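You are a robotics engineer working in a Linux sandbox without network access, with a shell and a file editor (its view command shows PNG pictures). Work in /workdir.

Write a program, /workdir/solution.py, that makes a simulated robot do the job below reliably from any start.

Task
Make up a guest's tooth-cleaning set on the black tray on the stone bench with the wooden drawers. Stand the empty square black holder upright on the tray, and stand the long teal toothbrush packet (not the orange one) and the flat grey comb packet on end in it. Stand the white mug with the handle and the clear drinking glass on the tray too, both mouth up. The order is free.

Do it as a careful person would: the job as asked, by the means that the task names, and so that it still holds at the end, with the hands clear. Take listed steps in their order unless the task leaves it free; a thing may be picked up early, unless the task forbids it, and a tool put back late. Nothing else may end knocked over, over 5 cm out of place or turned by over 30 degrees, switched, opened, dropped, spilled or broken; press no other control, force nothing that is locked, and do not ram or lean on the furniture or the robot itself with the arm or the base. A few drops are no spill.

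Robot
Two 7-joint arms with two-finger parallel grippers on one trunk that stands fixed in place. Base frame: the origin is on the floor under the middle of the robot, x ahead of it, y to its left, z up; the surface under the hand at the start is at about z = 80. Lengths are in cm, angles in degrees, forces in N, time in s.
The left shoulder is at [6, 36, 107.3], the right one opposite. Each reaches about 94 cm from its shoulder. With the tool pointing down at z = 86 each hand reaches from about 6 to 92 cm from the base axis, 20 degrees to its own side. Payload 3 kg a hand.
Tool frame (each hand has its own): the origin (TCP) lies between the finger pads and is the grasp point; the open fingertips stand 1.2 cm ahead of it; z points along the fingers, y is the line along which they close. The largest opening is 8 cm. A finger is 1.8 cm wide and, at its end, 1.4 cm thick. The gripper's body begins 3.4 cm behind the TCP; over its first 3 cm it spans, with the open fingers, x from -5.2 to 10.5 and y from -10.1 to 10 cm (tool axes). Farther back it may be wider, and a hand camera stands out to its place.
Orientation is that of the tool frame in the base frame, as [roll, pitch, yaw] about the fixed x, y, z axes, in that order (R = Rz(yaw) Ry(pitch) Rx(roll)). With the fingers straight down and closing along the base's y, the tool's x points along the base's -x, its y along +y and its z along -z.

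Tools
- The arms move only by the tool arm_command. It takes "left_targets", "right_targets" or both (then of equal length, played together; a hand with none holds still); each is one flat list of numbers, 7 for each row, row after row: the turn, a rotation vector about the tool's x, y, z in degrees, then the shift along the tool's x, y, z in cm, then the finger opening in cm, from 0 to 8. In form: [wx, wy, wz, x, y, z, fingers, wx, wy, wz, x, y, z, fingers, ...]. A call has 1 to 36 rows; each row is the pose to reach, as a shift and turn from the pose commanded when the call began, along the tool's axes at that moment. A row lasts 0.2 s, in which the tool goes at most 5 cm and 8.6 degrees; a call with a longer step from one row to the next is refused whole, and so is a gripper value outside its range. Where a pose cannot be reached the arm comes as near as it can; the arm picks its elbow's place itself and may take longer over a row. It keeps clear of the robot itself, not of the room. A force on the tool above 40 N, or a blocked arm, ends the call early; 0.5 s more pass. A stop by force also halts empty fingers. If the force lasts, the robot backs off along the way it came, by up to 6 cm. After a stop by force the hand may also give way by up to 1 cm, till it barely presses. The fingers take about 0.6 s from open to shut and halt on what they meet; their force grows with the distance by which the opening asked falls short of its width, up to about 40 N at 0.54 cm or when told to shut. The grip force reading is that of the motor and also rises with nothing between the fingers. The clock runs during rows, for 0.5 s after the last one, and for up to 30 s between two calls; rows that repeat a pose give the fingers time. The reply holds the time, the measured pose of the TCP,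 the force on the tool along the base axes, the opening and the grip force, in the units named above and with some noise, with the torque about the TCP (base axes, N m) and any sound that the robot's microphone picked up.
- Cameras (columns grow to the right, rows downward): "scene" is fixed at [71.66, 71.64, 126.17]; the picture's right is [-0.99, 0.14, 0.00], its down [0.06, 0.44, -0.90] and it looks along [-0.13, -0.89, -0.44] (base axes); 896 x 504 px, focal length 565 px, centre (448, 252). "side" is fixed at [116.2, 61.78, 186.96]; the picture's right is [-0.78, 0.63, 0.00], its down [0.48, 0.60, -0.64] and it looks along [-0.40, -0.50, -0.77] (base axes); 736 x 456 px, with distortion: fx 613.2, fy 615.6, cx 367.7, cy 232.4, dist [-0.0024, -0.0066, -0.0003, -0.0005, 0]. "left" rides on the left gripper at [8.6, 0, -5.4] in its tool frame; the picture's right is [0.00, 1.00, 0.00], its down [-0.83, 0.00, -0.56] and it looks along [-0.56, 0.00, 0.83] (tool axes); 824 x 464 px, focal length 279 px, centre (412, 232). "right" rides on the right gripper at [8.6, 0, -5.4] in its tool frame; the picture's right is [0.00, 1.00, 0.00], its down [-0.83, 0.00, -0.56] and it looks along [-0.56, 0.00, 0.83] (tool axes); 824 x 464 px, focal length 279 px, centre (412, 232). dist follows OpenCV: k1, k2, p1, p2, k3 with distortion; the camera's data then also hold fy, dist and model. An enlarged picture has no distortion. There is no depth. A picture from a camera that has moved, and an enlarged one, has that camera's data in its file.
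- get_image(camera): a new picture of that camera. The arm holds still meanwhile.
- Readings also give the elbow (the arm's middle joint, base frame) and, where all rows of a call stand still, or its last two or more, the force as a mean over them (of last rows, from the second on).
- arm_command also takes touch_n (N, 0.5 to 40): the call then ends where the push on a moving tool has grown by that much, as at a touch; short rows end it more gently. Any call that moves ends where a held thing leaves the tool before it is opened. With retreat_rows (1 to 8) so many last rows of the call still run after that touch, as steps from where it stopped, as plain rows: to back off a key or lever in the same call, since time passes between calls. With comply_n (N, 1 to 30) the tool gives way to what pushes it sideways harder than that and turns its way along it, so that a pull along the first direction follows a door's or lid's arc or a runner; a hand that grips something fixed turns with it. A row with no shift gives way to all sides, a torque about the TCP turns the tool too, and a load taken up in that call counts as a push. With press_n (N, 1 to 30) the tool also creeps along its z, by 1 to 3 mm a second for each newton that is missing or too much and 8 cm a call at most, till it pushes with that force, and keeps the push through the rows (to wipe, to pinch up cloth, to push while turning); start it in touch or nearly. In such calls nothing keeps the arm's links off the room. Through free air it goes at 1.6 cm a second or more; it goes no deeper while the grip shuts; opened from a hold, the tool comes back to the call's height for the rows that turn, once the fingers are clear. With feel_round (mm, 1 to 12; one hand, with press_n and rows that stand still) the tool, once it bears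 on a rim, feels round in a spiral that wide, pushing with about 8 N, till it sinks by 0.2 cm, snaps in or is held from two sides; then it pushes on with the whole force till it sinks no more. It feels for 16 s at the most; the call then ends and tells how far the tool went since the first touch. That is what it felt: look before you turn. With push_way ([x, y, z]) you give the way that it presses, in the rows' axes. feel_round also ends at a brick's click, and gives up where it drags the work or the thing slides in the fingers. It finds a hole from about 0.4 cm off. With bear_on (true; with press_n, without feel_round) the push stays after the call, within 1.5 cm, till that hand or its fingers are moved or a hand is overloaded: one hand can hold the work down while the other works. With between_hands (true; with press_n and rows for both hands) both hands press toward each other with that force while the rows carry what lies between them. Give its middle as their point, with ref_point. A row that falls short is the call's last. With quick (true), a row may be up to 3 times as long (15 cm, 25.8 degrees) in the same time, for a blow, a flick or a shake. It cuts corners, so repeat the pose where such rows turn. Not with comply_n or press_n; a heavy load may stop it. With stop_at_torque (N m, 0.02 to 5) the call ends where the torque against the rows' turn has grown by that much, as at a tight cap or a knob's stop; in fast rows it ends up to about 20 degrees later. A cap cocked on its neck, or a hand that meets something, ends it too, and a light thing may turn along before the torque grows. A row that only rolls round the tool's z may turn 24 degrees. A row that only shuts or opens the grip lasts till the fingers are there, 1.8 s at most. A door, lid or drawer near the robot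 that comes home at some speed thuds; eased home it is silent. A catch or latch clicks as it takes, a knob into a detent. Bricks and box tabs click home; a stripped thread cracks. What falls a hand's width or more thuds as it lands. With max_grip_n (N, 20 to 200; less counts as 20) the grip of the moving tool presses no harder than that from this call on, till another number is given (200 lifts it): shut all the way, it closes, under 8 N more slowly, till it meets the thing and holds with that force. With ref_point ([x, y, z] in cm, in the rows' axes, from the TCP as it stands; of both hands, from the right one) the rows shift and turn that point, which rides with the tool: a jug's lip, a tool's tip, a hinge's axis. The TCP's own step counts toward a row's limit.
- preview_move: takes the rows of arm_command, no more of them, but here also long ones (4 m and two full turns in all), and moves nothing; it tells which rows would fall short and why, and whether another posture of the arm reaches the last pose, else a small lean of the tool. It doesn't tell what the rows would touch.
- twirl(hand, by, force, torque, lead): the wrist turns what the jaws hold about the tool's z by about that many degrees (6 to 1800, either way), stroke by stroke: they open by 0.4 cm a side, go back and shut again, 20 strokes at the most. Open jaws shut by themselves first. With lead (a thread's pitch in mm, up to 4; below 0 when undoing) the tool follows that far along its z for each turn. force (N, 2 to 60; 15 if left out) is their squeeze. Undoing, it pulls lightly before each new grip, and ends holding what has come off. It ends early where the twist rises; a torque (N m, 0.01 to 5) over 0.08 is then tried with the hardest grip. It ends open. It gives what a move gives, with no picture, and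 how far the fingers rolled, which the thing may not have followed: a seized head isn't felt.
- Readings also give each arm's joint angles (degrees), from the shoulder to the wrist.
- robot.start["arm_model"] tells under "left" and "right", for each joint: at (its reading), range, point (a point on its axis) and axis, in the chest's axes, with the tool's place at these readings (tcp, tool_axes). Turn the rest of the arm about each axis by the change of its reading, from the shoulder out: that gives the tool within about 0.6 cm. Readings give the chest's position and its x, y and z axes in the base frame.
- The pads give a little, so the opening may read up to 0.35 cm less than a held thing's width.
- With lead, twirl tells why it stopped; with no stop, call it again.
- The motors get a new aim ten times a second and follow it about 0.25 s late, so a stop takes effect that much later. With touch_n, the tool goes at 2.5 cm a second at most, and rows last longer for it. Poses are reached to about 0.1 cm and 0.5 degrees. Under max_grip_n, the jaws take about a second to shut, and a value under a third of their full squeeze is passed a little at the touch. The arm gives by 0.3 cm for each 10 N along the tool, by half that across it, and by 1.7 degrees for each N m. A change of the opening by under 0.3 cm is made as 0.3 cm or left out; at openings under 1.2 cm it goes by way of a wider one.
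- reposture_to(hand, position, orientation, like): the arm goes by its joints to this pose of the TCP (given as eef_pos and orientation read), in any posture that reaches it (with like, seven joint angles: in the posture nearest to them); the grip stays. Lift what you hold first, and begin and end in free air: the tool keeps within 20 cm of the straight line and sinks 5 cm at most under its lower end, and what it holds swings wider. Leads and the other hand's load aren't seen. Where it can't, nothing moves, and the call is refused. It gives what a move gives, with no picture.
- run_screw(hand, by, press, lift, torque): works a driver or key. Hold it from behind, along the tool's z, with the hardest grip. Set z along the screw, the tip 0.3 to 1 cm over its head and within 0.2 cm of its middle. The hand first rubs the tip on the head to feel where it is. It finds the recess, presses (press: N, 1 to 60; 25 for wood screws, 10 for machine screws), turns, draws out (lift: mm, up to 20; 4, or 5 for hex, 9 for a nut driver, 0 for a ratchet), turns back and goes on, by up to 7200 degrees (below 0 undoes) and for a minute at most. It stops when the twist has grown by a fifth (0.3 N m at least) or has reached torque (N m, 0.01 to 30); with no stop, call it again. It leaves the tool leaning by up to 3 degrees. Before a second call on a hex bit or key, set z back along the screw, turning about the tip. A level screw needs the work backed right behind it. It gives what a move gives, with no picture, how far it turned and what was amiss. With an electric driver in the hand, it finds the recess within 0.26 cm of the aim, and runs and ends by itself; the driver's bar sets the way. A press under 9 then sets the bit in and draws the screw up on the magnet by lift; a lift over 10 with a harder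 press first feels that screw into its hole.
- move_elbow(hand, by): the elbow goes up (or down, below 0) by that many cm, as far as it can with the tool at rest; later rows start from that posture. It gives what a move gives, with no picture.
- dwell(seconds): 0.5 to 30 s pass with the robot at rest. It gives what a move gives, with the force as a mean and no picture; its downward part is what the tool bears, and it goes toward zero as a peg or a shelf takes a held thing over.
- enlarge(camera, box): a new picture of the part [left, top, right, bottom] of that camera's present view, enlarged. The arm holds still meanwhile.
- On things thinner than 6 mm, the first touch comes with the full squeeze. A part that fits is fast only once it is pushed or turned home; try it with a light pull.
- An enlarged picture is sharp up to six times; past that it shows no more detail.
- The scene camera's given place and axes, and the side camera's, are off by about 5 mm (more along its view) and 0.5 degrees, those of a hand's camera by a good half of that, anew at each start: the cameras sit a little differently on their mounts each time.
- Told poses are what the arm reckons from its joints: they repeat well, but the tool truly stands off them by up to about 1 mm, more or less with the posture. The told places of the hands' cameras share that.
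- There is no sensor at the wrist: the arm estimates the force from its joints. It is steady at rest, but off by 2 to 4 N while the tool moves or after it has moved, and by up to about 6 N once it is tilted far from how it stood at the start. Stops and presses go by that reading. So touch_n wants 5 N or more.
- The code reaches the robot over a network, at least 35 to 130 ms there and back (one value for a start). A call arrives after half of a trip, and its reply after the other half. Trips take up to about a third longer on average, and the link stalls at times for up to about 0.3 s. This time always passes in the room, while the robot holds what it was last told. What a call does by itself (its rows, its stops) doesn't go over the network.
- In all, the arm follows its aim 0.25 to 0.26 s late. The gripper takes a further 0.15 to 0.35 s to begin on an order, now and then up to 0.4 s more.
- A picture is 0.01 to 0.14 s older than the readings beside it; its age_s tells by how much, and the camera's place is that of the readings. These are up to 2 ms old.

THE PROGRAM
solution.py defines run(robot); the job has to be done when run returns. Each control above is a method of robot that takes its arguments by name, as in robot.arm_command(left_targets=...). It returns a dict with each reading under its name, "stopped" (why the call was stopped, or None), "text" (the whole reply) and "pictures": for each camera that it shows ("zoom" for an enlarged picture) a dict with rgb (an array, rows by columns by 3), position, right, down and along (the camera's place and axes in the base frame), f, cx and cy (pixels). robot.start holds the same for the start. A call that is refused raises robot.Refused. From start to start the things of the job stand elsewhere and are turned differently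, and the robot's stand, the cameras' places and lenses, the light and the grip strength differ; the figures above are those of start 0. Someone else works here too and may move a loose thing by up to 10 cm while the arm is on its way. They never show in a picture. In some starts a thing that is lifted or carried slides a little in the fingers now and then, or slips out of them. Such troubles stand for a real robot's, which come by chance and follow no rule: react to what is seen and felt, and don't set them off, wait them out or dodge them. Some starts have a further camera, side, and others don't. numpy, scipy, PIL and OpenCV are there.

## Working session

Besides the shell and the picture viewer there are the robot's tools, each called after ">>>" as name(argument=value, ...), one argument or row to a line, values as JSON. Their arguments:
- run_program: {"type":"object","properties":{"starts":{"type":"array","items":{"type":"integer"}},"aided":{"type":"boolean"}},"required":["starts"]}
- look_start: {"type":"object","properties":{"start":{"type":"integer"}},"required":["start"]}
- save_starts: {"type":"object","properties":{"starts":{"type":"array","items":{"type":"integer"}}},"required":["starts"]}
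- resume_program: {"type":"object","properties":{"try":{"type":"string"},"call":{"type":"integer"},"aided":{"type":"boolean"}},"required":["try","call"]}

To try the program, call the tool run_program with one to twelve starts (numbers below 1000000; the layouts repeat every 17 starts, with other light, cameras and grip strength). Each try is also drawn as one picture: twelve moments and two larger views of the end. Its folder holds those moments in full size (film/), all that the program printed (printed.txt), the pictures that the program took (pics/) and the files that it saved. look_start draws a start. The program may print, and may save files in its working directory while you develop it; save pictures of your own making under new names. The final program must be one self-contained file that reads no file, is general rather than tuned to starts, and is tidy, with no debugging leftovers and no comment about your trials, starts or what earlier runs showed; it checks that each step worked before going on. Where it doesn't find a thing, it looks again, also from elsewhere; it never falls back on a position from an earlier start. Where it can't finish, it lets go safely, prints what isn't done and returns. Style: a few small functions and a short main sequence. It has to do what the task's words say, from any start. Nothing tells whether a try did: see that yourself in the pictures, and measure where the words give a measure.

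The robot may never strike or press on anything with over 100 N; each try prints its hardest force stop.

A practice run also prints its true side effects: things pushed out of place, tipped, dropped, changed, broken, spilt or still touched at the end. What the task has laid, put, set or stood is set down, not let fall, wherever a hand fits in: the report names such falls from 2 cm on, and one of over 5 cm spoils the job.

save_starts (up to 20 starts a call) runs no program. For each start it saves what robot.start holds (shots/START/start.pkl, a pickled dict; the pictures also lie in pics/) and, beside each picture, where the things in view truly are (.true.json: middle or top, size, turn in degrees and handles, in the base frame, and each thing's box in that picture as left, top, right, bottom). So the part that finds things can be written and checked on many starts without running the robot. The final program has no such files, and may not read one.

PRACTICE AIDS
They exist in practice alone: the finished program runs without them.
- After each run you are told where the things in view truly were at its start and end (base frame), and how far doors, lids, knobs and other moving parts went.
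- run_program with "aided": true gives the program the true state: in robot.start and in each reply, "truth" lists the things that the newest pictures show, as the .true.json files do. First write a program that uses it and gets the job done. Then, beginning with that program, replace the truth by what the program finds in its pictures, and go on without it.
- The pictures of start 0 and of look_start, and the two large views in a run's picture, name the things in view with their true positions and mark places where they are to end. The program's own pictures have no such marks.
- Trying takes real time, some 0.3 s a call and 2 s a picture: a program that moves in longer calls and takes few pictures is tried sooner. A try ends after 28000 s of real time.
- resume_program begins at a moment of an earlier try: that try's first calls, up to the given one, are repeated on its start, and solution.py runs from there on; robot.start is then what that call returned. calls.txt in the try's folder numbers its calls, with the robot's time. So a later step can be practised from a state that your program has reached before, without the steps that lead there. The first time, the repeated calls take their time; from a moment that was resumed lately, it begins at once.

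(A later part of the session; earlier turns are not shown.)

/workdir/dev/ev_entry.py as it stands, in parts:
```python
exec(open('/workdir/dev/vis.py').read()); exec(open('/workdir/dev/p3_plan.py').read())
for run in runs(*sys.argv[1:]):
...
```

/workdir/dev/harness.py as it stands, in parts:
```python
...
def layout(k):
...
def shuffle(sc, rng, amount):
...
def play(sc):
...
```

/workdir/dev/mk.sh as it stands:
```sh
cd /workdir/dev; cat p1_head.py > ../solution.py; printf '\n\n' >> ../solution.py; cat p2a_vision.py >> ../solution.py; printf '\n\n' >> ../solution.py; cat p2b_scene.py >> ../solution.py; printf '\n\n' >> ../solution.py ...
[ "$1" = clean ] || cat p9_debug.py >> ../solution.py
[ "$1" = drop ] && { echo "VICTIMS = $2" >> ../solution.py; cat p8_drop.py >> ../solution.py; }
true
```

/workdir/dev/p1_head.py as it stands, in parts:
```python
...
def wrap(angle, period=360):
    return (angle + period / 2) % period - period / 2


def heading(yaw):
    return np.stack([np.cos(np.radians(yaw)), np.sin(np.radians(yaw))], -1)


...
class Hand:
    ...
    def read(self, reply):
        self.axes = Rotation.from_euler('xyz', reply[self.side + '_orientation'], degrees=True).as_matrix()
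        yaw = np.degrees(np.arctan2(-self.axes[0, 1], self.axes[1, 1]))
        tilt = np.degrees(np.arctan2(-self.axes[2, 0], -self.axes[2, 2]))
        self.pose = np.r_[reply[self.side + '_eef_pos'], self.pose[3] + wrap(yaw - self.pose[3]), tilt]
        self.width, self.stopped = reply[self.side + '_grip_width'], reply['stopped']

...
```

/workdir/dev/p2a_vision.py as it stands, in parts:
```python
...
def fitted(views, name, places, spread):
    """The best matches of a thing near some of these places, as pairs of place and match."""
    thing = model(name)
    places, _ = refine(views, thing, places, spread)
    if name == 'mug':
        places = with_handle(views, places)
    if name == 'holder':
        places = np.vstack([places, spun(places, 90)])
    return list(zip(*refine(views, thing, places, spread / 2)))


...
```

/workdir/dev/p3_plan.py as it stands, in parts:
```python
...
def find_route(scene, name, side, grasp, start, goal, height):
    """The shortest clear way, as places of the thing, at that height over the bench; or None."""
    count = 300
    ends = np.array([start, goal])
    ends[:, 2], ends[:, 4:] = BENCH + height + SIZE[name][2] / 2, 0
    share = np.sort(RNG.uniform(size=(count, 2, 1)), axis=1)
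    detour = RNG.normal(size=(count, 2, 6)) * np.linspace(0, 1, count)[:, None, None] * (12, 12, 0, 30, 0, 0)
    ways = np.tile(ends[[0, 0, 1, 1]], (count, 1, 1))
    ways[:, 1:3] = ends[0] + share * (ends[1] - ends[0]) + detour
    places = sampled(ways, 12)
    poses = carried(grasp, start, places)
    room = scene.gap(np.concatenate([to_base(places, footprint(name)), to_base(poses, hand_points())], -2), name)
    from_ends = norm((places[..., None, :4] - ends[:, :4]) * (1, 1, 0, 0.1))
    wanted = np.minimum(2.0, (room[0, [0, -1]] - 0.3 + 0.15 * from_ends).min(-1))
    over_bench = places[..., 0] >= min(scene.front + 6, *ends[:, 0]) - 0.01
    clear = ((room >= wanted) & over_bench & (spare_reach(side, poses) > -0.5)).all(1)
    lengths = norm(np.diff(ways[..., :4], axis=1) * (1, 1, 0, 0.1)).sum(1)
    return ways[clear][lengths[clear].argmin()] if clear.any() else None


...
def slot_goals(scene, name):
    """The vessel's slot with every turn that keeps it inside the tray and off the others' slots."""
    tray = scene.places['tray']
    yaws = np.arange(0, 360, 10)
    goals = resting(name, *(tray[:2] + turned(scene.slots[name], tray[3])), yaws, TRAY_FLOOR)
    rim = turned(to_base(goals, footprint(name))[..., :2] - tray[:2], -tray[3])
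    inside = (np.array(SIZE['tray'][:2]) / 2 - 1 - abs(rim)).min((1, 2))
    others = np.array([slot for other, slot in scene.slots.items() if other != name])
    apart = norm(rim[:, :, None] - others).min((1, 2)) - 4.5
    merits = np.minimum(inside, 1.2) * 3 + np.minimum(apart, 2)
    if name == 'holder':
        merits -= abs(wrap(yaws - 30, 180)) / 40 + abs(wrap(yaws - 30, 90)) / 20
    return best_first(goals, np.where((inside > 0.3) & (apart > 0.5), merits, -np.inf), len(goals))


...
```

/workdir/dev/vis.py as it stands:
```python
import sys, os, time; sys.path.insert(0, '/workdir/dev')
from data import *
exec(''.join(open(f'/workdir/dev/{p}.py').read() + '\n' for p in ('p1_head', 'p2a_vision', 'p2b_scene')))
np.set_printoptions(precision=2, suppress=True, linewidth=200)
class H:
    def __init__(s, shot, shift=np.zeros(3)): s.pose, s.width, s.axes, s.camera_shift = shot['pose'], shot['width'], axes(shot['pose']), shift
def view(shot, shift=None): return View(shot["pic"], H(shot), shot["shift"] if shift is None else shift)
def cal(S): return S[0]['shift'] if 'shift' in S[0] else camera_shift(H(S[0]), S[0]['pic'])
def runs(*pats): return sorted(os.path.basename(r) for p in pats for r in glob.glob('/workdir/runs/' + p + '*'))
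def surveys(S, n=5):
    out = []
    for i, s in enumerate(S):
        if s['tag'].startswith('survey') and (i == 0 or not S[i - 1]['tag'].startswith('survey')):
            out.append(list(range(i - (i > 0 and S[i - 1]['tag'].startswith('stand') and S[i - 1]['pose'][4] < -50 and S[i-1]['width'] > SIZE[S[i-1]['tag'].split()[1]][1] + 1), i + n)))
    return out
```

```bash
cd /workdir; ls runs | tail -20; cat dev/p9_debug.py; cat dev/brief.sh; ls runs/030_start3011; cd dev; sh mk.sh
```

```text
029_start225
029_start226
029_start227
029_start228
029_start229
029_start230
030_start3000
030_start3001
030_start3002
030_start3003
030_start3004
030_start3005
030_start3006
030_start3007
030_start3008
030_start3009
030_start3010
030_start3011
031_start3009
032_start3009

import pickle, time
NAMES = {'amenity holder': 'holder', 'amenity tray': 'tray', 'toothbrush packet': 'toothbrush', 'comb packet': 'comb', 'tooth mug': 'mug', 'tumbler': 'glass'}
LOG = open('log.txt', 'w'); SHOTS = []; TRUE = {}; RAW = {}; TAG = ['']; FRESH = set()
np.set_printoptions(precision=2, suppress=True, linewidth=200)
def log(*a): print(*a, file=LOG, flush=True)
def note(reply):
    seen = set()
    for t in reply.get('truth', []):
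        n = NAMES.get(t['name'])
        if n and 'centre' in t:
            if n == 'toothbrush' and t['centre'][0] > 92: continue
            c, yaw = np.array(t['centre']), t['yaw']
            if n == 'mug': c[:2] -= 1.9 * heading(yaw)
            if n in ('tray', 'toothbrush', 'comb'): yaw += 90
            TRUE[n] = np.r_[c, yaw, 0, 0]; RAW[n] = t; seen.add(n)
    return seen
_move, _next, _take, _find, _again, _slant, _lower, _survey, _run, _cs = Hand.move, next_step, take, Scene.find_all, Scene.seen_again, hanging_slant, Hand.lower, Scene.survey, run, camera_shift
def _look(self):
    import sys
    r = self.robot.get_image(camera=self.side); seen = note(r); FRESH.update(seen)
    pic = dict(r['pictures'][self.side]); pic['rgb'] = cv2.imencode('.png', pic['rgb'])[1]
    f = sys._getframe(1)
    SHOTS.append(dict(pic=pic, tag=f.f_code.co_name + ' ' + str(f.f_locals.get('name', '')), side=self.side, pose=self.pose, width=self.width, seen=seen, places=dict(TRUE), raw=dict(RAW), shift=self.camera_shift))
    return View(r['pictures'][self.side], self, self.camera_shift)
def _m(self, *way, **k):
    ok = _move(self, *way, **k)
    if not ok and 'as much as was asked' not in str(self.stopped): log('   move failed', self.side, self.pose.round(2), np.array(way[-1]).round(1), str(self.stopped)[:90], self.info)
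    return ok
def _c(self, rows, **k):
    r = self.robot.arm_command(**{self.side + '_targets': np.ravel(rows).tolist()}, **k)
    self.time = r['time_s']
    if r['stopped'] and 'as much as was asked' not in str(r['stopped']) and 'left the tool' not in str(r['stopped']): log('   STOP', self.side, r['time_s'], r[self.side + '_eef_pos'], r[self.side + '_force'], np.array(rows).reshape(-1, 7)[-1], k, str(r['stopped'])[:200])
    self.info = [l[:150] for l in r['text'].split('\n') if not l.startswith(('left_', 'right_', 'chest', 'time')) and 'joints allow' not in l and 'stopped in' not in l]
    self.read(r)
def next_step(scene, hands):
    t = time.time(); m = _next(scene, hands)
    if m: log('STEP', m[0].__name__, m[1].side, m[2], 'grasp', m[3][0].round(1), 'goal', (m[3][2] if m[0] is carry else m[3][1][-1]).round(1)[:5], 'z', m[3][1].ravel()[2].round(1), f'{time.time()-t:.1f}s')
    else: log('NO PLAN' if scene.left_to_do() else 'DONE', scene.left_to_do())
    return m
def take(scene, hand, name, grasp):
    ok = _take(scene, hand, name, grasp)
    log('   take', ok, hand.width, hand.time)
    return ok
def _f(self, views, known):
    t = time.time(); _find(self, views, known); o = []
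    for n in SIZE:
        if n not in self.places: o.append(n[:2] + ' MISSING'); continue
        p = self.places[n]; th = model(n, True) if n in self.standing else model(n)
        s = f"{n[:2]}{'*' * (n in self.standing)} {match(views, th, p[None], 1)[0]:.2f}"
        if n in VESSELS and p[4:].any(): s += f" LEAN {norm(p[4:]):.0f}"
        if n in TRUE:
            d = norm(p[:2] - TRUE[n][:2]); e = abs(wrap(p[3] - TRUE[n][3], 360 if n == 'mug' else 180)) * (n != 'glass' and n not in self.standing)
            s += f" {d:.1f}/{e:.0f}" + (' BAD' if d > (2 if n in self.standing else 1) or e > 20 else '') + (f" tilt {RAW[n]['tilt']}" if RAW[n]['tilt'] > 2 else '')
        else: s += f" {p[[0, 1, 3]].round(1)}"
        o.append(s)
    log('survey', len(SHOTS), self.front, self.end, ' | '.join(o), f'{time.time()-t:.1f}s')
SCORES = []; _refine = refine
def refine(*a):
    r = _refine(*a); SCORES.append(r[1].max()); return r
def _a(self, view, name, **k):
    del SCORES[:]; p = _again(self, view, name, **k); self.dbg = SCORES[::-1]
    log('   again', len(SHOTS) - 1, name, np.array(self.dbg), 'MOVED' if p is None else (p - TRUE[name])[:2] if name in TRUE else '')
    return p
def hanging_slant(view, hand, name):
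    s = _slant(view, hand, name); log('   slant', len(SHOTS) - 1, s, RAW.get(name, {}).get('tilt'), hand.pose[4].round(1)); return s
def _l(self, pose, **k):
    r = _lower(self, pose, **k); log('   lower', round(r, 2)); return r
def camera_shift(hand, picture):
    s = _cs(hand, picture); log('shift', hand.side, s); return s
def run(robot):
    try: _run(robot)
    finally: pickle.dump(SHOTS, open('shots.pkl', 'wb'))
Hand.move, Hand.command, Hand.look, Hand.lower, Scene.find_all, Scene.seen_again = _m, _c, _look, _l, _f, _a
_slid = Scene.has_slid
def _s(self, view, name, place):
    r = _slid(self, view, name, place); log('   sag', len(SHOTS) - 1, name, 'SLID' if r else 'ok', 'true', (place - TRUE[name])[:3], 'rim', outside('tray', TRUE['tray'], to_base(place, footprint(name))).min().round(1)); return r
Scene.has_slid = _s
#!/bin/sh
for d in /workdir/runs/$1*; do echo "== $(basename $d) steps $(grep -c STEP $d/log.txt) $(tail -1 $d/log.txt | cut -c1-60) $(grep survey $d/log.txt | tail -1 | grep -o 'tilt [0-9]*' | tr '\n' ' ')"; grep -E 'take False|NO PLAN|move failed|MOVED|SLID|STOP|lower ([1-9]|0\.[7-9])' $d/log.txt | grep -v -E 'slant [0-9]+ 1[2-5]\.' | head -${3:-8} | cut -c1-${2:-190}; done
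calls.txt
film
film.png
pics
printed.txt
solution.py
```

>>> run_program(
  starts=[3011],
  aided=true,
)

```text
start 3011: the program ran to its end; ended at 432 s after 194 calls; force stops 0; side effects: none; picture: runs/033_start3011/film.png
truly, at the start (base frame, cm): amenity holder middle [76.0, 3.0, 84.8], turned -180.0 degrees; amenity tray top [64.7, -28.7, 80.3], turned 84.0 degrees; toothbrush packet middle [68.0, 19.0, 80.7], turned -90.0 degrees; spare amenity holder top [76.0, 3.0, 80.4], turned -180.0 degrees; comb packet middle [65.0, 13.5, 80.3], turned 90.0 degrees; tooth mug middle [74.2, -9.0, 84.7], turned 180.0 degrees; tumbler middle [61.6, 0.4, 84.6], turned 72.0 degrees; amenity tray middle [64.7, -28.7, 80.9], turned 84.0 degrees
truly, at the end (base frame, cm): amenity holder middle [57.2, -24.8, 85.2], turned -160.0 degrees; amenity tray top [64.7, -28.7, 80.3], turned 84.0 degrees; toothbrush packet middle [57.8, -27.6, 92.2], turned 19.0 degrees; spare amenity holder top [57.2, -24.8, 80.8], turned -160.0 degrees; comb packet middle [55.8, -21.9, 90.3], turned -160.0 degrees; tooth mug middle [71.5, -26.5, 85.1], turned -178.0 degrees; tumbler middle [64.4, -32.9, 85.0], turned 31.0 degrees; amenity tray middle [64.7, -28.7, 80.9], turned 84.0 degrees
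truly, parts that move: cup drawer slides from 0 (shut) to 380 (open) mm: 0 at the start, 0 to 0 on the way, 0 at the end; spare soap pump slides from 0 (shut) to 13 (open) mm: -0 at the start, -0 to -0 on the way, -0 at the end; comb drawer slides from 0 (shut) to 380 (open) mm: 0 at the start, 0 to 0 on the way, 0 at the end; dental kit drawer slides from 0 (shut) to 380 (open) mm: 0 at the start, 0 to 0 on the way, 0 at the end; tissue drawer slides from 0 (shut) to 380 (open) mm: 0 at the start, 0 to 0 on the way, 0 at the end
The set is made up.
```

```bash
cd /workdir; cut -c1-200 runs/033_start3011/log.txt
```

```text
shift left [ 0.57 -0.14 -0.44]
shift right [-0.2   0.11 -0.11]
survey 5 53.0 -66.0 tr 0.42 0.3/0 | ho 0.30 0.2/0 | mu 0.30 0.2/0 | gl 0.39 0.1/0 | to 0.25 0.0/0 | co 0.35 0.1/0 7.7s
STEP carry right mug grasp [ 75.9 -12.8  88.1  -0.3   0. ] goal [ 73.3 -26.1  85.2 180.    0. ] z 89.0 0.5s
   again 5 mug [0.24 0.12] [-0.12 -0.02]
   again 6 mug [0.18 0.14] [-0.1   0.07]
   lower 0.03
   take True 0.46 39.5
   sag 7 mug ok true [-1.86 -5.77  4.35] rim 0.8
   again 8 tray [0.17 0.15] [-0.13 -0.12]
   lower 0.26
survey 14 53.0 -66.0 tr 0.32 0.1/1 | ho 0.32 0.2/0 | mu 0.33 0.2/1 | gl 0.39 0.0/0 | to 0.25 0.1/0 | co 0.34 0.2/1 7.9s
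STEP carry left glass grasp [61.6  4.3 87.8  0.   0. ] goal [ 61.  -10.   84.6   0.    0. ] z 88.9 2.2s
   again 14 glass [0.34 0.34] [ 0.03 -0.22]
   again 15 glass [0.32 0.29] [-0.13 -0.14]
   lower -0.03
   take True 0.44 93.4
   lower 0.49
survey 21 53.0 -66.0 tr 0.32 0.2/1 | ho 0.32 0.2/0 | mu 0.33 0.3/0 | gl 0.41 0.1/0 | to 0.27 0.0/0 | co 0.36 0.1/1 7.5s
STEP carry left glass grasp [61.  -5.5 87.8  0.   0. ] goal [61.   0.  84.6  0.   0. ] z 88.9 2.3s
   again 21 glass [0.36 0.35] [ 0.03 -0.29]
   again 22 glass [0.33 0.33] [-0.13 -0.13]
   lower 0.0
   take True 0.44 150.3
   lower 4.16
   lower 3.96
survey 28 53.0 -66.0 tr 0.32 0.1/0 | ho 0.32 0.2/0 | mu 0.33 0.2/1 | gl 0.39 0.1/0 | to 0.26 0.1/0 | co 0.36 0.1/1 8.3s
STEP carry right glass grasp [63.2 -7.2 87.8 45.   0. ] goal [ 64.3 -32.4  85.  -60.    0. ] z 88.9 1.9s
   again 28 glass [0.4  0.36] [0.14 0.11]
   again 29 glass [0.33 0.32] [ 0.21 -0.  ]
   lower 0.04
   take True 0.5 203.4
   sag 30 glass ok true [-0.33 -9.26  4.3 ] rim 0.3
   again 31 tray [0.18 0.22] [-0.16  0.02]
   lower 0.62
survey 37 53.0 -66.0 tr 0.29 0.1/0 | ho 0.32 0.2/0 | mu 0.31 0.2/1 | gl 0.35 0.2/0 | to 0.25 0.1/0 | co 0.37 0.1/1 7.8s
STEP carry right holder grasp [72.2  2.9 88.3 89.9  0. ] goal [ 57.  -24.8  85.2  20.    0. ] z 89.1 0.4s
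   again 37 holder [0.43 0.27] [0.2  0.02]
   again 38 holder [0.34 0.17] [0.21 0.18]
   lower 0.0
   take True 0.29 258.4
   sag 39 holder ok true [-11.05 -16.27   4.35] rim 0.5
   again 40 tray [0.13 0.11] [0.27 0.02]
   lower 0.7
survey 46 53.0 -66.0 tr 0.27 0.1/0 | ho 0.31 0.2/0 | mu 0.31 0.2/1 | gl 0.32 0.2/0 | to 0.39 0.1/0 | co 0.45 0.1/1 7.9s
STEP stand_packet right toothbrush grasp [59.1 19.  82.1 -0.2 14. ] goal [ 58.8  -9.6 103.3 110.  -76. ] z 85.1 0.0s
   again 46 toothbrush [0.31 0.29] [-0.07 -0.2 ]
   again 47 toothbrush [0.38 0.28] [ 0.03 -0.22]
   lower -0.02
   take True 4.6 311.6
   again 48 holder [0.17 0.17] [ 0.54 -0.42]
   slant 49 18.75 93 -75.9
   slant 50 19.0 89 -71.1
   lower 0.01
   lower 0.55
survey 57 53.0 -66.0 tr 0.22 0.1/0 | ho 0.20 0.2/1 | mu 0.30 0.3/2 | gl 0.26 0.2/0 | to* 0.41 0.3/0 tilt 86 | co 0.45 0.1/0 8.8s
STEP stand_packet right comb grasp [57.9 13.8 81.5 -0.7 14. ] goal [ 59.8  -4.9  99.5 110.  -76. ] z 84.5 0.0s
   again 57 comb [0.33 0.29] [-0.12 -0.03]
   again 58 comb [0.29 0.16] [ 0.06 -0.03]
   lower -0.05
   take True 3.51 375.6
   again 59 holder [0.21 0.13] [0.07 0.16]
   slant 60 13.5 90 -76.0
   lower -0.0
   lower 0.22
survey 67 53.0 -66.0 tr 0.23 0.1/0 | ho 0.17 0.2/1 | mu 0.31 0.3/1 | gl 0.26 0.2/0 | to* 0.36 0.2/0 tilt 86 | co* 0.30 0.3/0 tilt 94 10.1s
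DONE []
```

View /workdir/runs/030_start3011/film.png

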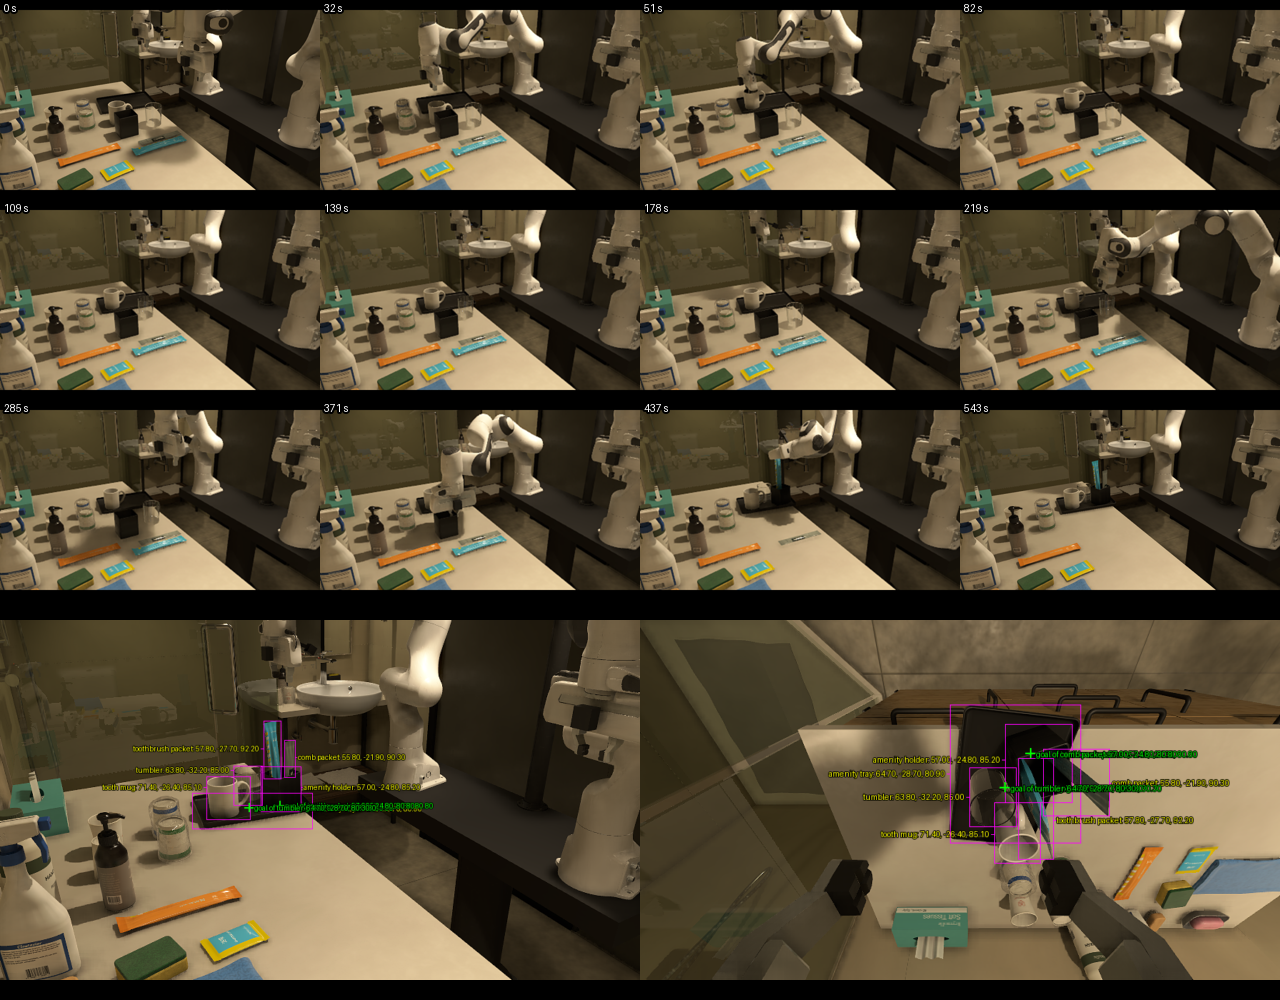

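```bash
cd /workdir; sed -n 50,85p runs/033_start3011/calls.txt | cut -c1-260; cat dev/mshow.py; cd runs; grep -E "lower ([2-9]\.)" -B3 -A2 02[4-9]_*/log.txt | cut -c1-200 | head -150
```

```text
50 112.6 s get_image
51 115.5 s arm_command
52 115.5 s get_image
53 118.5 s arm_command
54 118.5 s get_image
55 121.6 s arm_command
56 121.7 s get_image
57 125.2 s arm_command
58 125.3 s get_image
59 138.4 s arm_command
60 143.1 s arm_command
61 143.2 s get_image
62 144.3 s arm_command
63 144.4 s get_image
64 148.9 s arm_command
65 150.3 s arm_command
66 151.9 s arm_command
67 153.8 s arm_command
68 155.1 s arm_command
69 158.5 s arm_command
70 159.9 s arm_command
71 161.1 s arm_command
72 162.2 s arm_command
73 167.0 s arm_command
74 170.3 s arm_command
75 170.4 s get_image
76 173.3 s arm_command
77 173.4 s get_image
78 176.3 s arm_command
79 176.4 s get_image
80 179.3 s arm_command
81 179.3 s get_image
82 182.9 s arm_command
83 182.9 s get_image
84 196.6 s arm_command
85 196.7 s get_image
import pickle,cv2,numpy as np,sys,glob
L=[];C={}
for a in sys.argv[1:]:
    run,i=a.split(':'); f=glob.glob(f'/workdir/runs/{run}*/shots.pkl')[0]
    S=C.setdefault(f,None) or pickle.load(open(f,'rb')); C[f]=S
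    im=cv2.imdecode(S[int(i)]['pic']['rgb'],1)[...,::-1].copy(); im=cv2.resize(im,(800,450),interpolation=cv2.INTER_AREA); cv2.putText(im,a,(5,20),0,.6,(0,255,255),1); L.append(im)
while len(L)%2: L.append(L[0]*0)
cv2.imwrite('/tmp/v.png',np.vstack([np.hstack(L[i:i+2]) for i in range(0,len(L),2)]))
027_start207/log.txt-   lower 0.0
027_start207/log.txt-   take True 0.37 91.3
027_start207/log.txt-   again 15 tray [0.18 0.19] [0.05 0.09]
027_start207/log.txt:   lower 2.31
027_start207/log.txt-survey 21 53.0 -56.0 tr 0.33 0.1/0 | ho 0.31 0.2/1 | mu 0.39 0.0/1 | gl 0.35 0.1/0 | to 0.23 0.1/0 | co 0.31 0.1/0 20.8s
027_start207/log.txt-STEP carry right holder grasp [75.8  9.6 88.3 -0.8 24. ] goal [ 63.5 -33.   85.2 210.    0. ] z 89.1 0.8s
--
028_start218/log.txt-   lower -0.06
028_start218/log.txt-   take True 0.47 39.7
028_start218/log.txt-   sag 7 glass SLID true [-0.05  0.42  2.3 ] rim 0.4
028_start218/log.txt:   lower 2.22
028_start218/log.txt-survey 13 53.0 -56.0 tr 0.43 0.1/1 | ho 0.23 0.8/89 BAD | mu 0.36 0.2/1 | gl 0.44 0.3/0 | to 0.31 0.2/1 | co 0.30 0.4/0 8.7s
028_start218/log.txt-STEP carry right glass grasp [58.8  0.9 87.8  0.   0. ] goal [ 64.5 -36.5  85.    0.    0. ] z 88.9 0.9s
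```

```bash
cd /workdir/dev; sh mk.sh clean; cat > ../solution.py <<'EOF'
import numpy as np
def show(r):
    print(r['text'][:900].replace('\n', ' | '))
    print([ (t['name'], t.get('centre')) for t in r.get('truth', []) if 'tumbler' in t['name']])
def run(robot):
    show(robot.start)
    show(robot.get_image(camera='left'))
    for k in range(4):
        rows = np.array([[0, 0, 0, 0, 0, 0.25 * (i + 1), 0] for i in range(6)])
        r = robot.arm_command(left_targets=rows.ravel().tolist(), touch_n=6)
        show(r)
    show(robot.get_image(camera='left'))
EOF
```

```text
(no output)
```

>>> resume_program(
  try="033_start3011",
  call=67,
  aided=true,
)

```text
start 3011: the program ran to its end; ended at 158 s after 6 calls; force stops 0; side effects: tumbler is still touched; picture: runs/034_start3011/film.png
truly, at the start (base frame, cm): amenity holder middle [76.0, 3.0, 84.8], turned -180.0 degrees; amenity tray top [64.7, -28.7, 80.3], turned 84.0 degrees; toothbrush packet middle [68.0, 19.0, 80.7], turned -90.0 degrees; spare amenity holder top [76.0, 3.0, 80.4], turned -180.0 degrees; comb packet middle [65.0, 13.5, 80.3], turned 90.0 degrees; tooth mug middle [74.2, -9.0, 84.7], turned 180.0 degrees; tumbler middle [61.6, 0.4, 84.6], turned 72.0 degrees; amenity tray middle [64.7, -28.7, 80.9], turned 84.0 degrees
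truly, at the end (base frame, cm): amenity holder middle [76.0, 3.0, 84.8], turned -180.0 degrees; amenity tray top [64.7, -28.7, 80.3], turned 84.0 degrees; toothbrush packet middle [68.0, 19.0, 80.7], turned -90.0 degrees; spare amenity holder top [76.0, 3.0, 80.4], turned -180.0 degrees; comb packet middle [65.0, 13.5, 80.3], turned 90.0 degrees; tooth mug middle [71.4, -26.5, 85.1], turned -178.0 degrees; tumbler middle [61.0, 1.6, 85.4], turned 76.0 degrees; cup drawer middle [73.6, -2.0, 66.5], slid to 0.0 (shut 0.0, open 38.0); green-banded cup's bag middle [90.0, -10.9, 84.8]; green-banded cup middle [90.0, -11.0, 84.2], turned 100.0 degrees; amenity tray middle [64.7, -28.7, 80.9], turned 84.0 degrees; toothbrush packet middle [94.0, 12.0, 80.7], turned -88.0 degrees; shower cap packet middle [88.0, 25.5, 80.5]; blue-banded cup middle [89.0, -23.0, 84.2], turned 30.0 degrees; blue-banded cup's bag middle [89.0, -23.0, 84.8]; spare soap pump middle [103.5, 4.1, 98.4], slid to -0.0 (shut 0.0, open 1.3)
truly, parts that move: cup drawer slides from 0 (shut) to 380 (open) mm: 0 at the start, 0 to 0 on the way, 0 at the end; spare soap pump slides from 0 (shut) to 13 (open) mm: -0 at the start, -0 to -0 on the way, -0 at the end
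 right_grip_width: 7.98 | right_grip_force: 0.1 | right_joint angles: [-4.7, -21.0, 1.7, 130.6, 0.8, 70.4, -3.9] | right_elbow: [2.4, -35.49, 139.8] | left joints allow a turn about the tool's z of: [270.0, -90.0] | chest position: [0.01, -0.0, 107.3] | chest axes: [[1.0, 0.0, 0.0], [0.0, 1.0, 0.0], [0.0, 0.0, 1.0]] | stopped in row 3 (left hand): the force on the tool changed by as much as was asked; the commanded pose now lies on the row's line, as far along as the tool got
[('tumbler', [61.0, 1.7, 85.4])]
time_s: 157.3 | left_eef_pos: [61.06, 3.85, 91.81] | left_orientation: [-179.8, 0.2, 179.9] | left_force: [-0.8, -1.8, -3.1] | left_moment: [0.32, -0.16, -0.02] | left_grip_width: 0.34 | left_grip_force: 22.8 | left_joint angles: [21.8, 25.6, 9.2, 107.1, -5.3, 47.4, 33.6] | left_elbow: [25.0, 27.02, 132.31] | right_eef_pos: [50.06, -38.16, 113.94] | right_orientation: [179.8, 0.0, -179.5] | right_force: [0.7, 0.0, 0.5] | right_moment: [-0.31, 0.29, -0.23] | right_grip_width: 7.98 | right_grip_force: 0.1 | right_joint angles: [-4.7, -21.0, 1.7, 130.6, 0.8, 70.4, -3.9] | right_elbow: [2.4, -35.49, 139.8] | left joints allow a turn about the tool's z of: [270.0, -90.0] | chest position: [0.01, -0.0, 107.3] | chest axes: [[1.0, 0.0, 0.0], [0.0, 1.0, 0.0], [0.0, 0.0, 1.0]] | stopped in row 3 (left hand): the force on the tool changed by as much as was asked; the commanded pose now lies on the row's line, as far along as the tool go
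[('tumbler', [61.0, 1.7, 85.4])]
time_s: 158.3 | left_eef_pos: [61.08, 3.82, 91.79] | left_orientation: [-179.8, 0.2, 179.9] | left_force: [-0.4, -1.6, -2.1] | left_moment: [0.37, -0.13, 0.04] | left_grip_width: 0.32 | left_grip_force: 23.2 | left_joint angles: [21.8, 25.7, 9.2, 107.0, -5.3, 47.4, 33.6] | left_elbow: [25.0, 27.01, 132.17] | right_eef_pos: [50.06, -38.16, 113.94] | right_orientation: [179.8, 0.0, -179.5] | right_force: [0.8, 0.0, 0.4] | right_moment: [-0.29, 0.3, -0.23] | right_grip_width: 7.98 | right_grip_force: 0.0 | right_joint angles: [-4.7, -21.0, 1.7, 130.6, 0.8, 70.4, -3.9] | right_elbow: [2.4, -35.49, 139.8] | left joints allow a turn about the tool's z of: [270.0, -90.0] | chest position: [0.01, -0.0, 107.3] | chest axes: [[1.0, 0.0, 0.0], [0.0, 1.0, 0.0], [0.0, 0.0, 1.0]] | stopped in row 2 (left hand): the force on the tool changed by as much as was asked; the commanded pose now lies on the row's line, as far along as the tool got
[('tumbler', [61.0, 1.6, 85.4])]
taken
[('tumbler', [61.0, 1.6, 85.4])]
```

```bash
cd /workdir/runs; for d in 02[4-9]_*; do [ -f $d/log.txt ] && python3 - $d <<'EOF'
import sys,re
d=sys.argv[1]; o=[]
for l in open(d+'/log.txt'):
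    if l.startswith('STEP'):
        w=l.split(); g=re.findall(r'goal \[(.*?)\]',l)[0].split(); z=float(re.findall(r' z ([\d.]+)',l)[0])
        relay = w[1]=='carry' and (float(g[2])<84.9 )
        o.append(('%s:%s'%(w[2][0].upper(),w[3][:2]) if relay else w[3][:2])+('^' if w[1]=='carry' and z>92 else ''))
s=int(d.split('start')[1]); print(s%17, d, ' '.join(o))
EOF
done | sort -n | awk '{print}' | tail -90; ls /workdir/dev
```

```text
0 027_start204 mu gl ho L:to to co
0 029_start221 mu gl gl gl ho L:to to co
1 027_start205 mu mu gl gl ho L:to to co
1 028_start120 mu gl ho L:to to co
1 028_start205 mu gl ho L:to to co
1 029_start222 mu gl gl ho L:to to co
2 027_start206 mu gl ho to co
2 029_start223 mu gl ho to co
3 024_start2009 mu gl ho L:to to co
3 027_start207 mu gl ho ho L:to to co co
3 028_start207 mu mu gl ho L:to to co
3 029_start224 mu gl ho L:to to co
4 027_start208 mu gl ho L:to to co
4 029_start225 mu gl ho L:to to co
5 027_start209 mu gl ho ho ho to co
5 029_start226 mu gl ho to co
6 027_start210 mu mu gl ho to co
6 028_start142 mu gl gl ho to co
6 029_start227 mu gl gl ho to co
7 028_start211 mu gl ho L:to to co
7 029_start228 mu gl ho ho co L:to to
8 028_start212 mu gl ho to co
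8 029_start229 mu gl ho to co
9 028_start213 mu mu gl ho L:to L:to to co
9 029_start230 mu gl ho L:to to co
10 028_start214 mu gl ho to co
11 028_start215 mu gl ho to co
12 024_start2001 gl mu ho
12 027_start2001 gl mu ho to co
12 028_start216 gl mu ho to co
13 027_start200 mu gl ho to co
13 028_start217 mu gl ho to co
14 024_start2003 gl gl mu ho ho L:to to co
14 027_start201 gl mu ho L:to to co
14 028_start218 gl gl mu ho L:to to co
15 027_start202 mu gl ho L:to to co
15 029_start219 mu gl ho L:to to co
16 027_start203 mu gl ho to co
16 029_start220 mu gl ho ho to co
aided1.py
base.py
brief.sh
calib.py
calls.py
cams.pkl
crop_held.py
data.py
ev_confirm.py
ev_entry.py
ev_global.py
ev_handle.py
ev_held.py
ev_last.py
ev_recall.py
ev_sag.py
ev_slant.py
ev_stand.py
ev_survey.py
ev_tray.py
ev_unaided.py
geo.py
harness.py
lst.py
m1.png
m2.png
mk.sh
mk_truth.sh
mont.py
mshow.py
old15
old19
old22
old27
old30
overlay.py
p1_head.py
p2_truth.py
p2a_vision.py
p2b_scene.py
p3_plan.py
p7_unwind_test.py
p8_drop.py
p9_debug.py
show.py
slant_shots.pkl
slant_strips.pkl
t1.py
t10.py
t11.py
t12.py
t13.py
t2.py
t3.py
t4.py
t5.py
t6.py
t7.py
t8.py
t9.py
tile.py
vis.py
```

```bash
cd /workdir/dev; sh mk.sh clean; cat ev_survey.py; cat harness.py | head -60
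```

```text
exec(open('/workdir/dev/vis.py').read())
acc={}
for run in runs(*sys.argv[1:]):
    S=load(run); sc=Scene({})
    for k,g in enumerate(surveys(S)):
        V=[view(S[i]) for i in g]; last=S[g[-1]]; t=time.time()
        sc.attempts.update(n for n in PACKETS if any(x['tag'].endswith(n) for x in S[:g[-1]])); sc.find_all(V,sc.places); acc.setdefault('t',[]).append(time.time()-t)
        for name in SIZE:
            tr=last['places'][name]; standing=name in PACKETS and 30<last['raw'][name]['tilt']<150
            if name not in sc.places: print(run,k,name,'MISSING',tr[:4],standing); continue
            p=sc.places[name]; d=norm(p[:2]-tr[:2]); e=abs(wrap(p[3]-tr[3],360 if name=='mug' else 180))*(name!='glass' and not standing)
            th=model(name,True) if name in sc.standing else model(name)
            score=match(V,th,p[None],1)[0]
            acc.setdefault(name+'*'*standing,[]).append((score,d,e))
            if d>.8+standing or e>15 or standing!=(name in sc.standing): print(run,k,name,round(score,2),p,tr[:4],standing)
print('t',np.mean(acc.pop('t')))
for key,v in acc.items():
    v=np.array(v); print(key,len(v),'score',np.percentile(v[:,0],[0,10,50]),'err',np.percentile(v[:,1],[50,90,100]),'yaw',np.percentile(v[:,2],[50,90,100]))
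"""Offline planner test: ideal execution on true layouts and random ones."""
import sys, json, time, glob, pickle
exec(''.join(open(f'/workdir/dev/{p}.py').read() + '\n' for p in ('p1_head', 'p2a_vision', 'p2b_scene', 'p3_plan')))
NAMES = {'amenity holder': 'holder', 'amenity tray': 'tray', 'toothbrush packet': 'toothbrush', 'comb packet': 'comb', 'tooth mug': 'mug', 'tumbler': 'glass'}
class H:
    def __init__(s, side): s.side = side
def layout(k):
    sc = Scene({})
    for f in glob.glob(f'/workdir/shots/{k}/pics/*.true.json'):
        d = json.load(open(f))
        for t in d if isinstance(d, list) else d.get('things', []):
            n = NAMES.get(t['name'])
            if n and 'centre' in t and not (n == 'toothbrush' and t['centre'][0] > 92):
                c, yaw = np.array(t['centre']), t['yaw']
                if n == 'mug': c[:2] -= 1.9 * heading(yaw)
                sc.places[n] = np.r_[c, yaw + 90 * (n in ('tray', 'toothbrush', 'comb')), 0, 0]
    sc.front = 58 if sc.places['toothbrush'][0] > 71 else 53
    sc.end = 5 * round((sc.places['toothbrush'][1] - 24) / 5) + 24 - 85
    x, y = sc.cells[..., 0], sc.cells[..., 1]
    back = (x >= sc.front + 31) & ((y > sc.end + 38) | (x >= sc.front + 42))
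    sc.to_back_row = ndimage.distance_transform_edt(~back) - 0.5
    sc.to_other = ndimage.distance_transform_edt(~(back | (x <= sc.front) | (y <= sc.end))) - 0.5
    return sc
def shuffle(sc, rng, amount):
    for name in rng.permutation(list(sc.places))[:amount]:
        old = sc.places[name]
        for _ in range(200):
            p = old.copy(); p[:2] += rng.uniform(3, 10) * heading(rng.uniform(0, 360)); p[3] += rng.uniform(-180, 180) * (amount > 1)
            pts = to_base(p, footprint(name))
            room = np.min([d for d, top in sc.distances(pts, name)] + [sc.look_up(sc.to_back_row, pts)])
            edge = pts[:, 0].min() - sc.front if name != 'tray' else p[0] - sc.front - 10
            if room > 1.2 and edge > 0 and p[1] > sc.end + 9: sc.places[name] = p; break
def play(sc):
    hands = {s: H(s) for s in SHOULDER}; seq = []
    for _ in range(14):
        if not sc.left_to_do(): return True, seq
        move = next_step(sc, hands)
        if not move: return False, seq + ['NO ' + ','.join(sc.left_to_do())]
        step, hand, name, plan = move; sc.attempts[name] += 1
        if step is carry: sc.places[name] = plan[2]; seq.append(f'{name[:2]}{hand.side[0].upper()}' + ('^' if plan[1][0, 2] - SIZE[name][2] / 2 > 86 else ''))
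        else:
            yaw = insertion_yaw(sc)
            sc.places[name] = np.r_[sc.places['holder'][:2] + 3 * heading(yaw) * (1 if sc.standing else -1), 92, 0, -90, 0]; sc.standing.add(name); seq.append(f'{name[:2]}!{plan[1][-1][3]:.0f}>{yaw:.0f}')
    return False, seq
if __name__ == '__main__':
    amount, count = int(sys.argv[1]), int(sys.argv[2])
    bad = 0; t = time.time()
    for i in range(count):
        sc = layout(i % 17); shuffle(sc, np.random.default_rng(i), amount)
        ok, seq = play(sc)
        bad += not ok
        if not ok or amount == 0: print(i, ok, ' '.join(seq), {n[:2]: p[[0, 1, 3]].round().astype(int).tolist() for n, p in sc.places.items()} if not ok else '', flush=True)
    print('bad', bad, 'of', count, f'{(time.time() - t) / count:.1f}s each')
```

```bash
cd /workdir/dev; nproc; cat > t14.py <<'EOF'
import os
src = open('/workdir/dev/harness.py').read().split("if __name__")[0]
exec(src)
variant = sys.argv[1]
p3 = open('/workdir/dev/p3_plan.py').read()
if 'c' in variant: p3 = p3.replace('count = 300', 'count = 800')
if 'h' in variant: p3 = p3.replace("    if name == 'holder':\n        merits -= abs(wrap(yaws - 30", "    if name == 'mug':\n        merits -= 2 * np.maximum(heading(yaws - 135)[:, 0], 0)\n    if name == 'holder':\n        merits -= abs(wrap(yaws - 30")
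if 'f' in variant: p3 = p3.replace('scene.front + 6, *ends', 'scene.front + 5, *ends')
exec(p3)
extra = high = bad = 0; L = []
N = 170
for i in range(N):
    sc = layout(i % 17); shuffle(sc, np.random.default_rng(i), int(i >= 34))
    ok, seq = play(sc)
    v = [s for s in seq if s[:2] in ('mu', 'gl', 'ho')]
    extra += len(v) - 3; high += sum('^' in s for s in seq); bad += not ok
    if len(v) > 3 or not ok: L.append(f"{i}/{i%17} " + ' '.join(v))
print(variant, 'extra', extra, 'high', high, 'bad', bad); print('\n'.join(L))
EOF
export OMP_NUM_THREADS=1; for v in 0 c h f; do timeout 560 python3 t14.py $v > /tmp/t14_$v.txt 2>&1 & done; wait; for v in 0 c h f; do cat /tmp/t14_$v.txt; done
```

```text
2
```

```bash
cd /workdir/dev; export OMP_NUM_THREADS=1; (python3 t14.py 0 > /tmp/t14_0.txt 2>&1; python3 t14.py f > /tmp/t14_f.txt 2>&1) & (python3 t14.py h > /tmp/t14_h.txt 2>&1; python3 t14.py c > /tmp/t14_c.txt 2>&1); wait; for v in 0 c h f; do cat /tmp/t14_$v.txt; done
```

```text
Still running in the background as job /tmp/bash_jobs.1000/6cda82965658 (pid 11419).
```

```bash
for v in 0 c h f; do cat /tmp/t14_$v.txt; echo; done
```

```text
0 extra 8 high 1 bad 0
87/2 muR glL glL glL glL hoL hoL hoL hoL glR^ hoR

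c extra 0 high 0 bad 0


h extra 0 high 0 bad 0


f extra 0 high 0 bad 0
```

```bash
cd /workdir/dev; sed -i 's/    count = 300/    count = 800/' p3_plan.py; sh mk.sh clean; mkdir -p old35; cp p1_head.py p2a_vision.py p2b_scene.py p3_plan.py old35/; grep -n "count = 800" ../solution.py; grep -n -E "open\(|pickle|truth|log\(" ../solution.py; python3 -m pyflakes ../solution.py 2>&1 | head
```

```text
702:    count = 800
330:        tone = cv2.GaussianBlur(np.log(picture['rgb'].astype(np.float32) + 8), (0, 0), 0.8)
python3.13: No module named pyflakes
```

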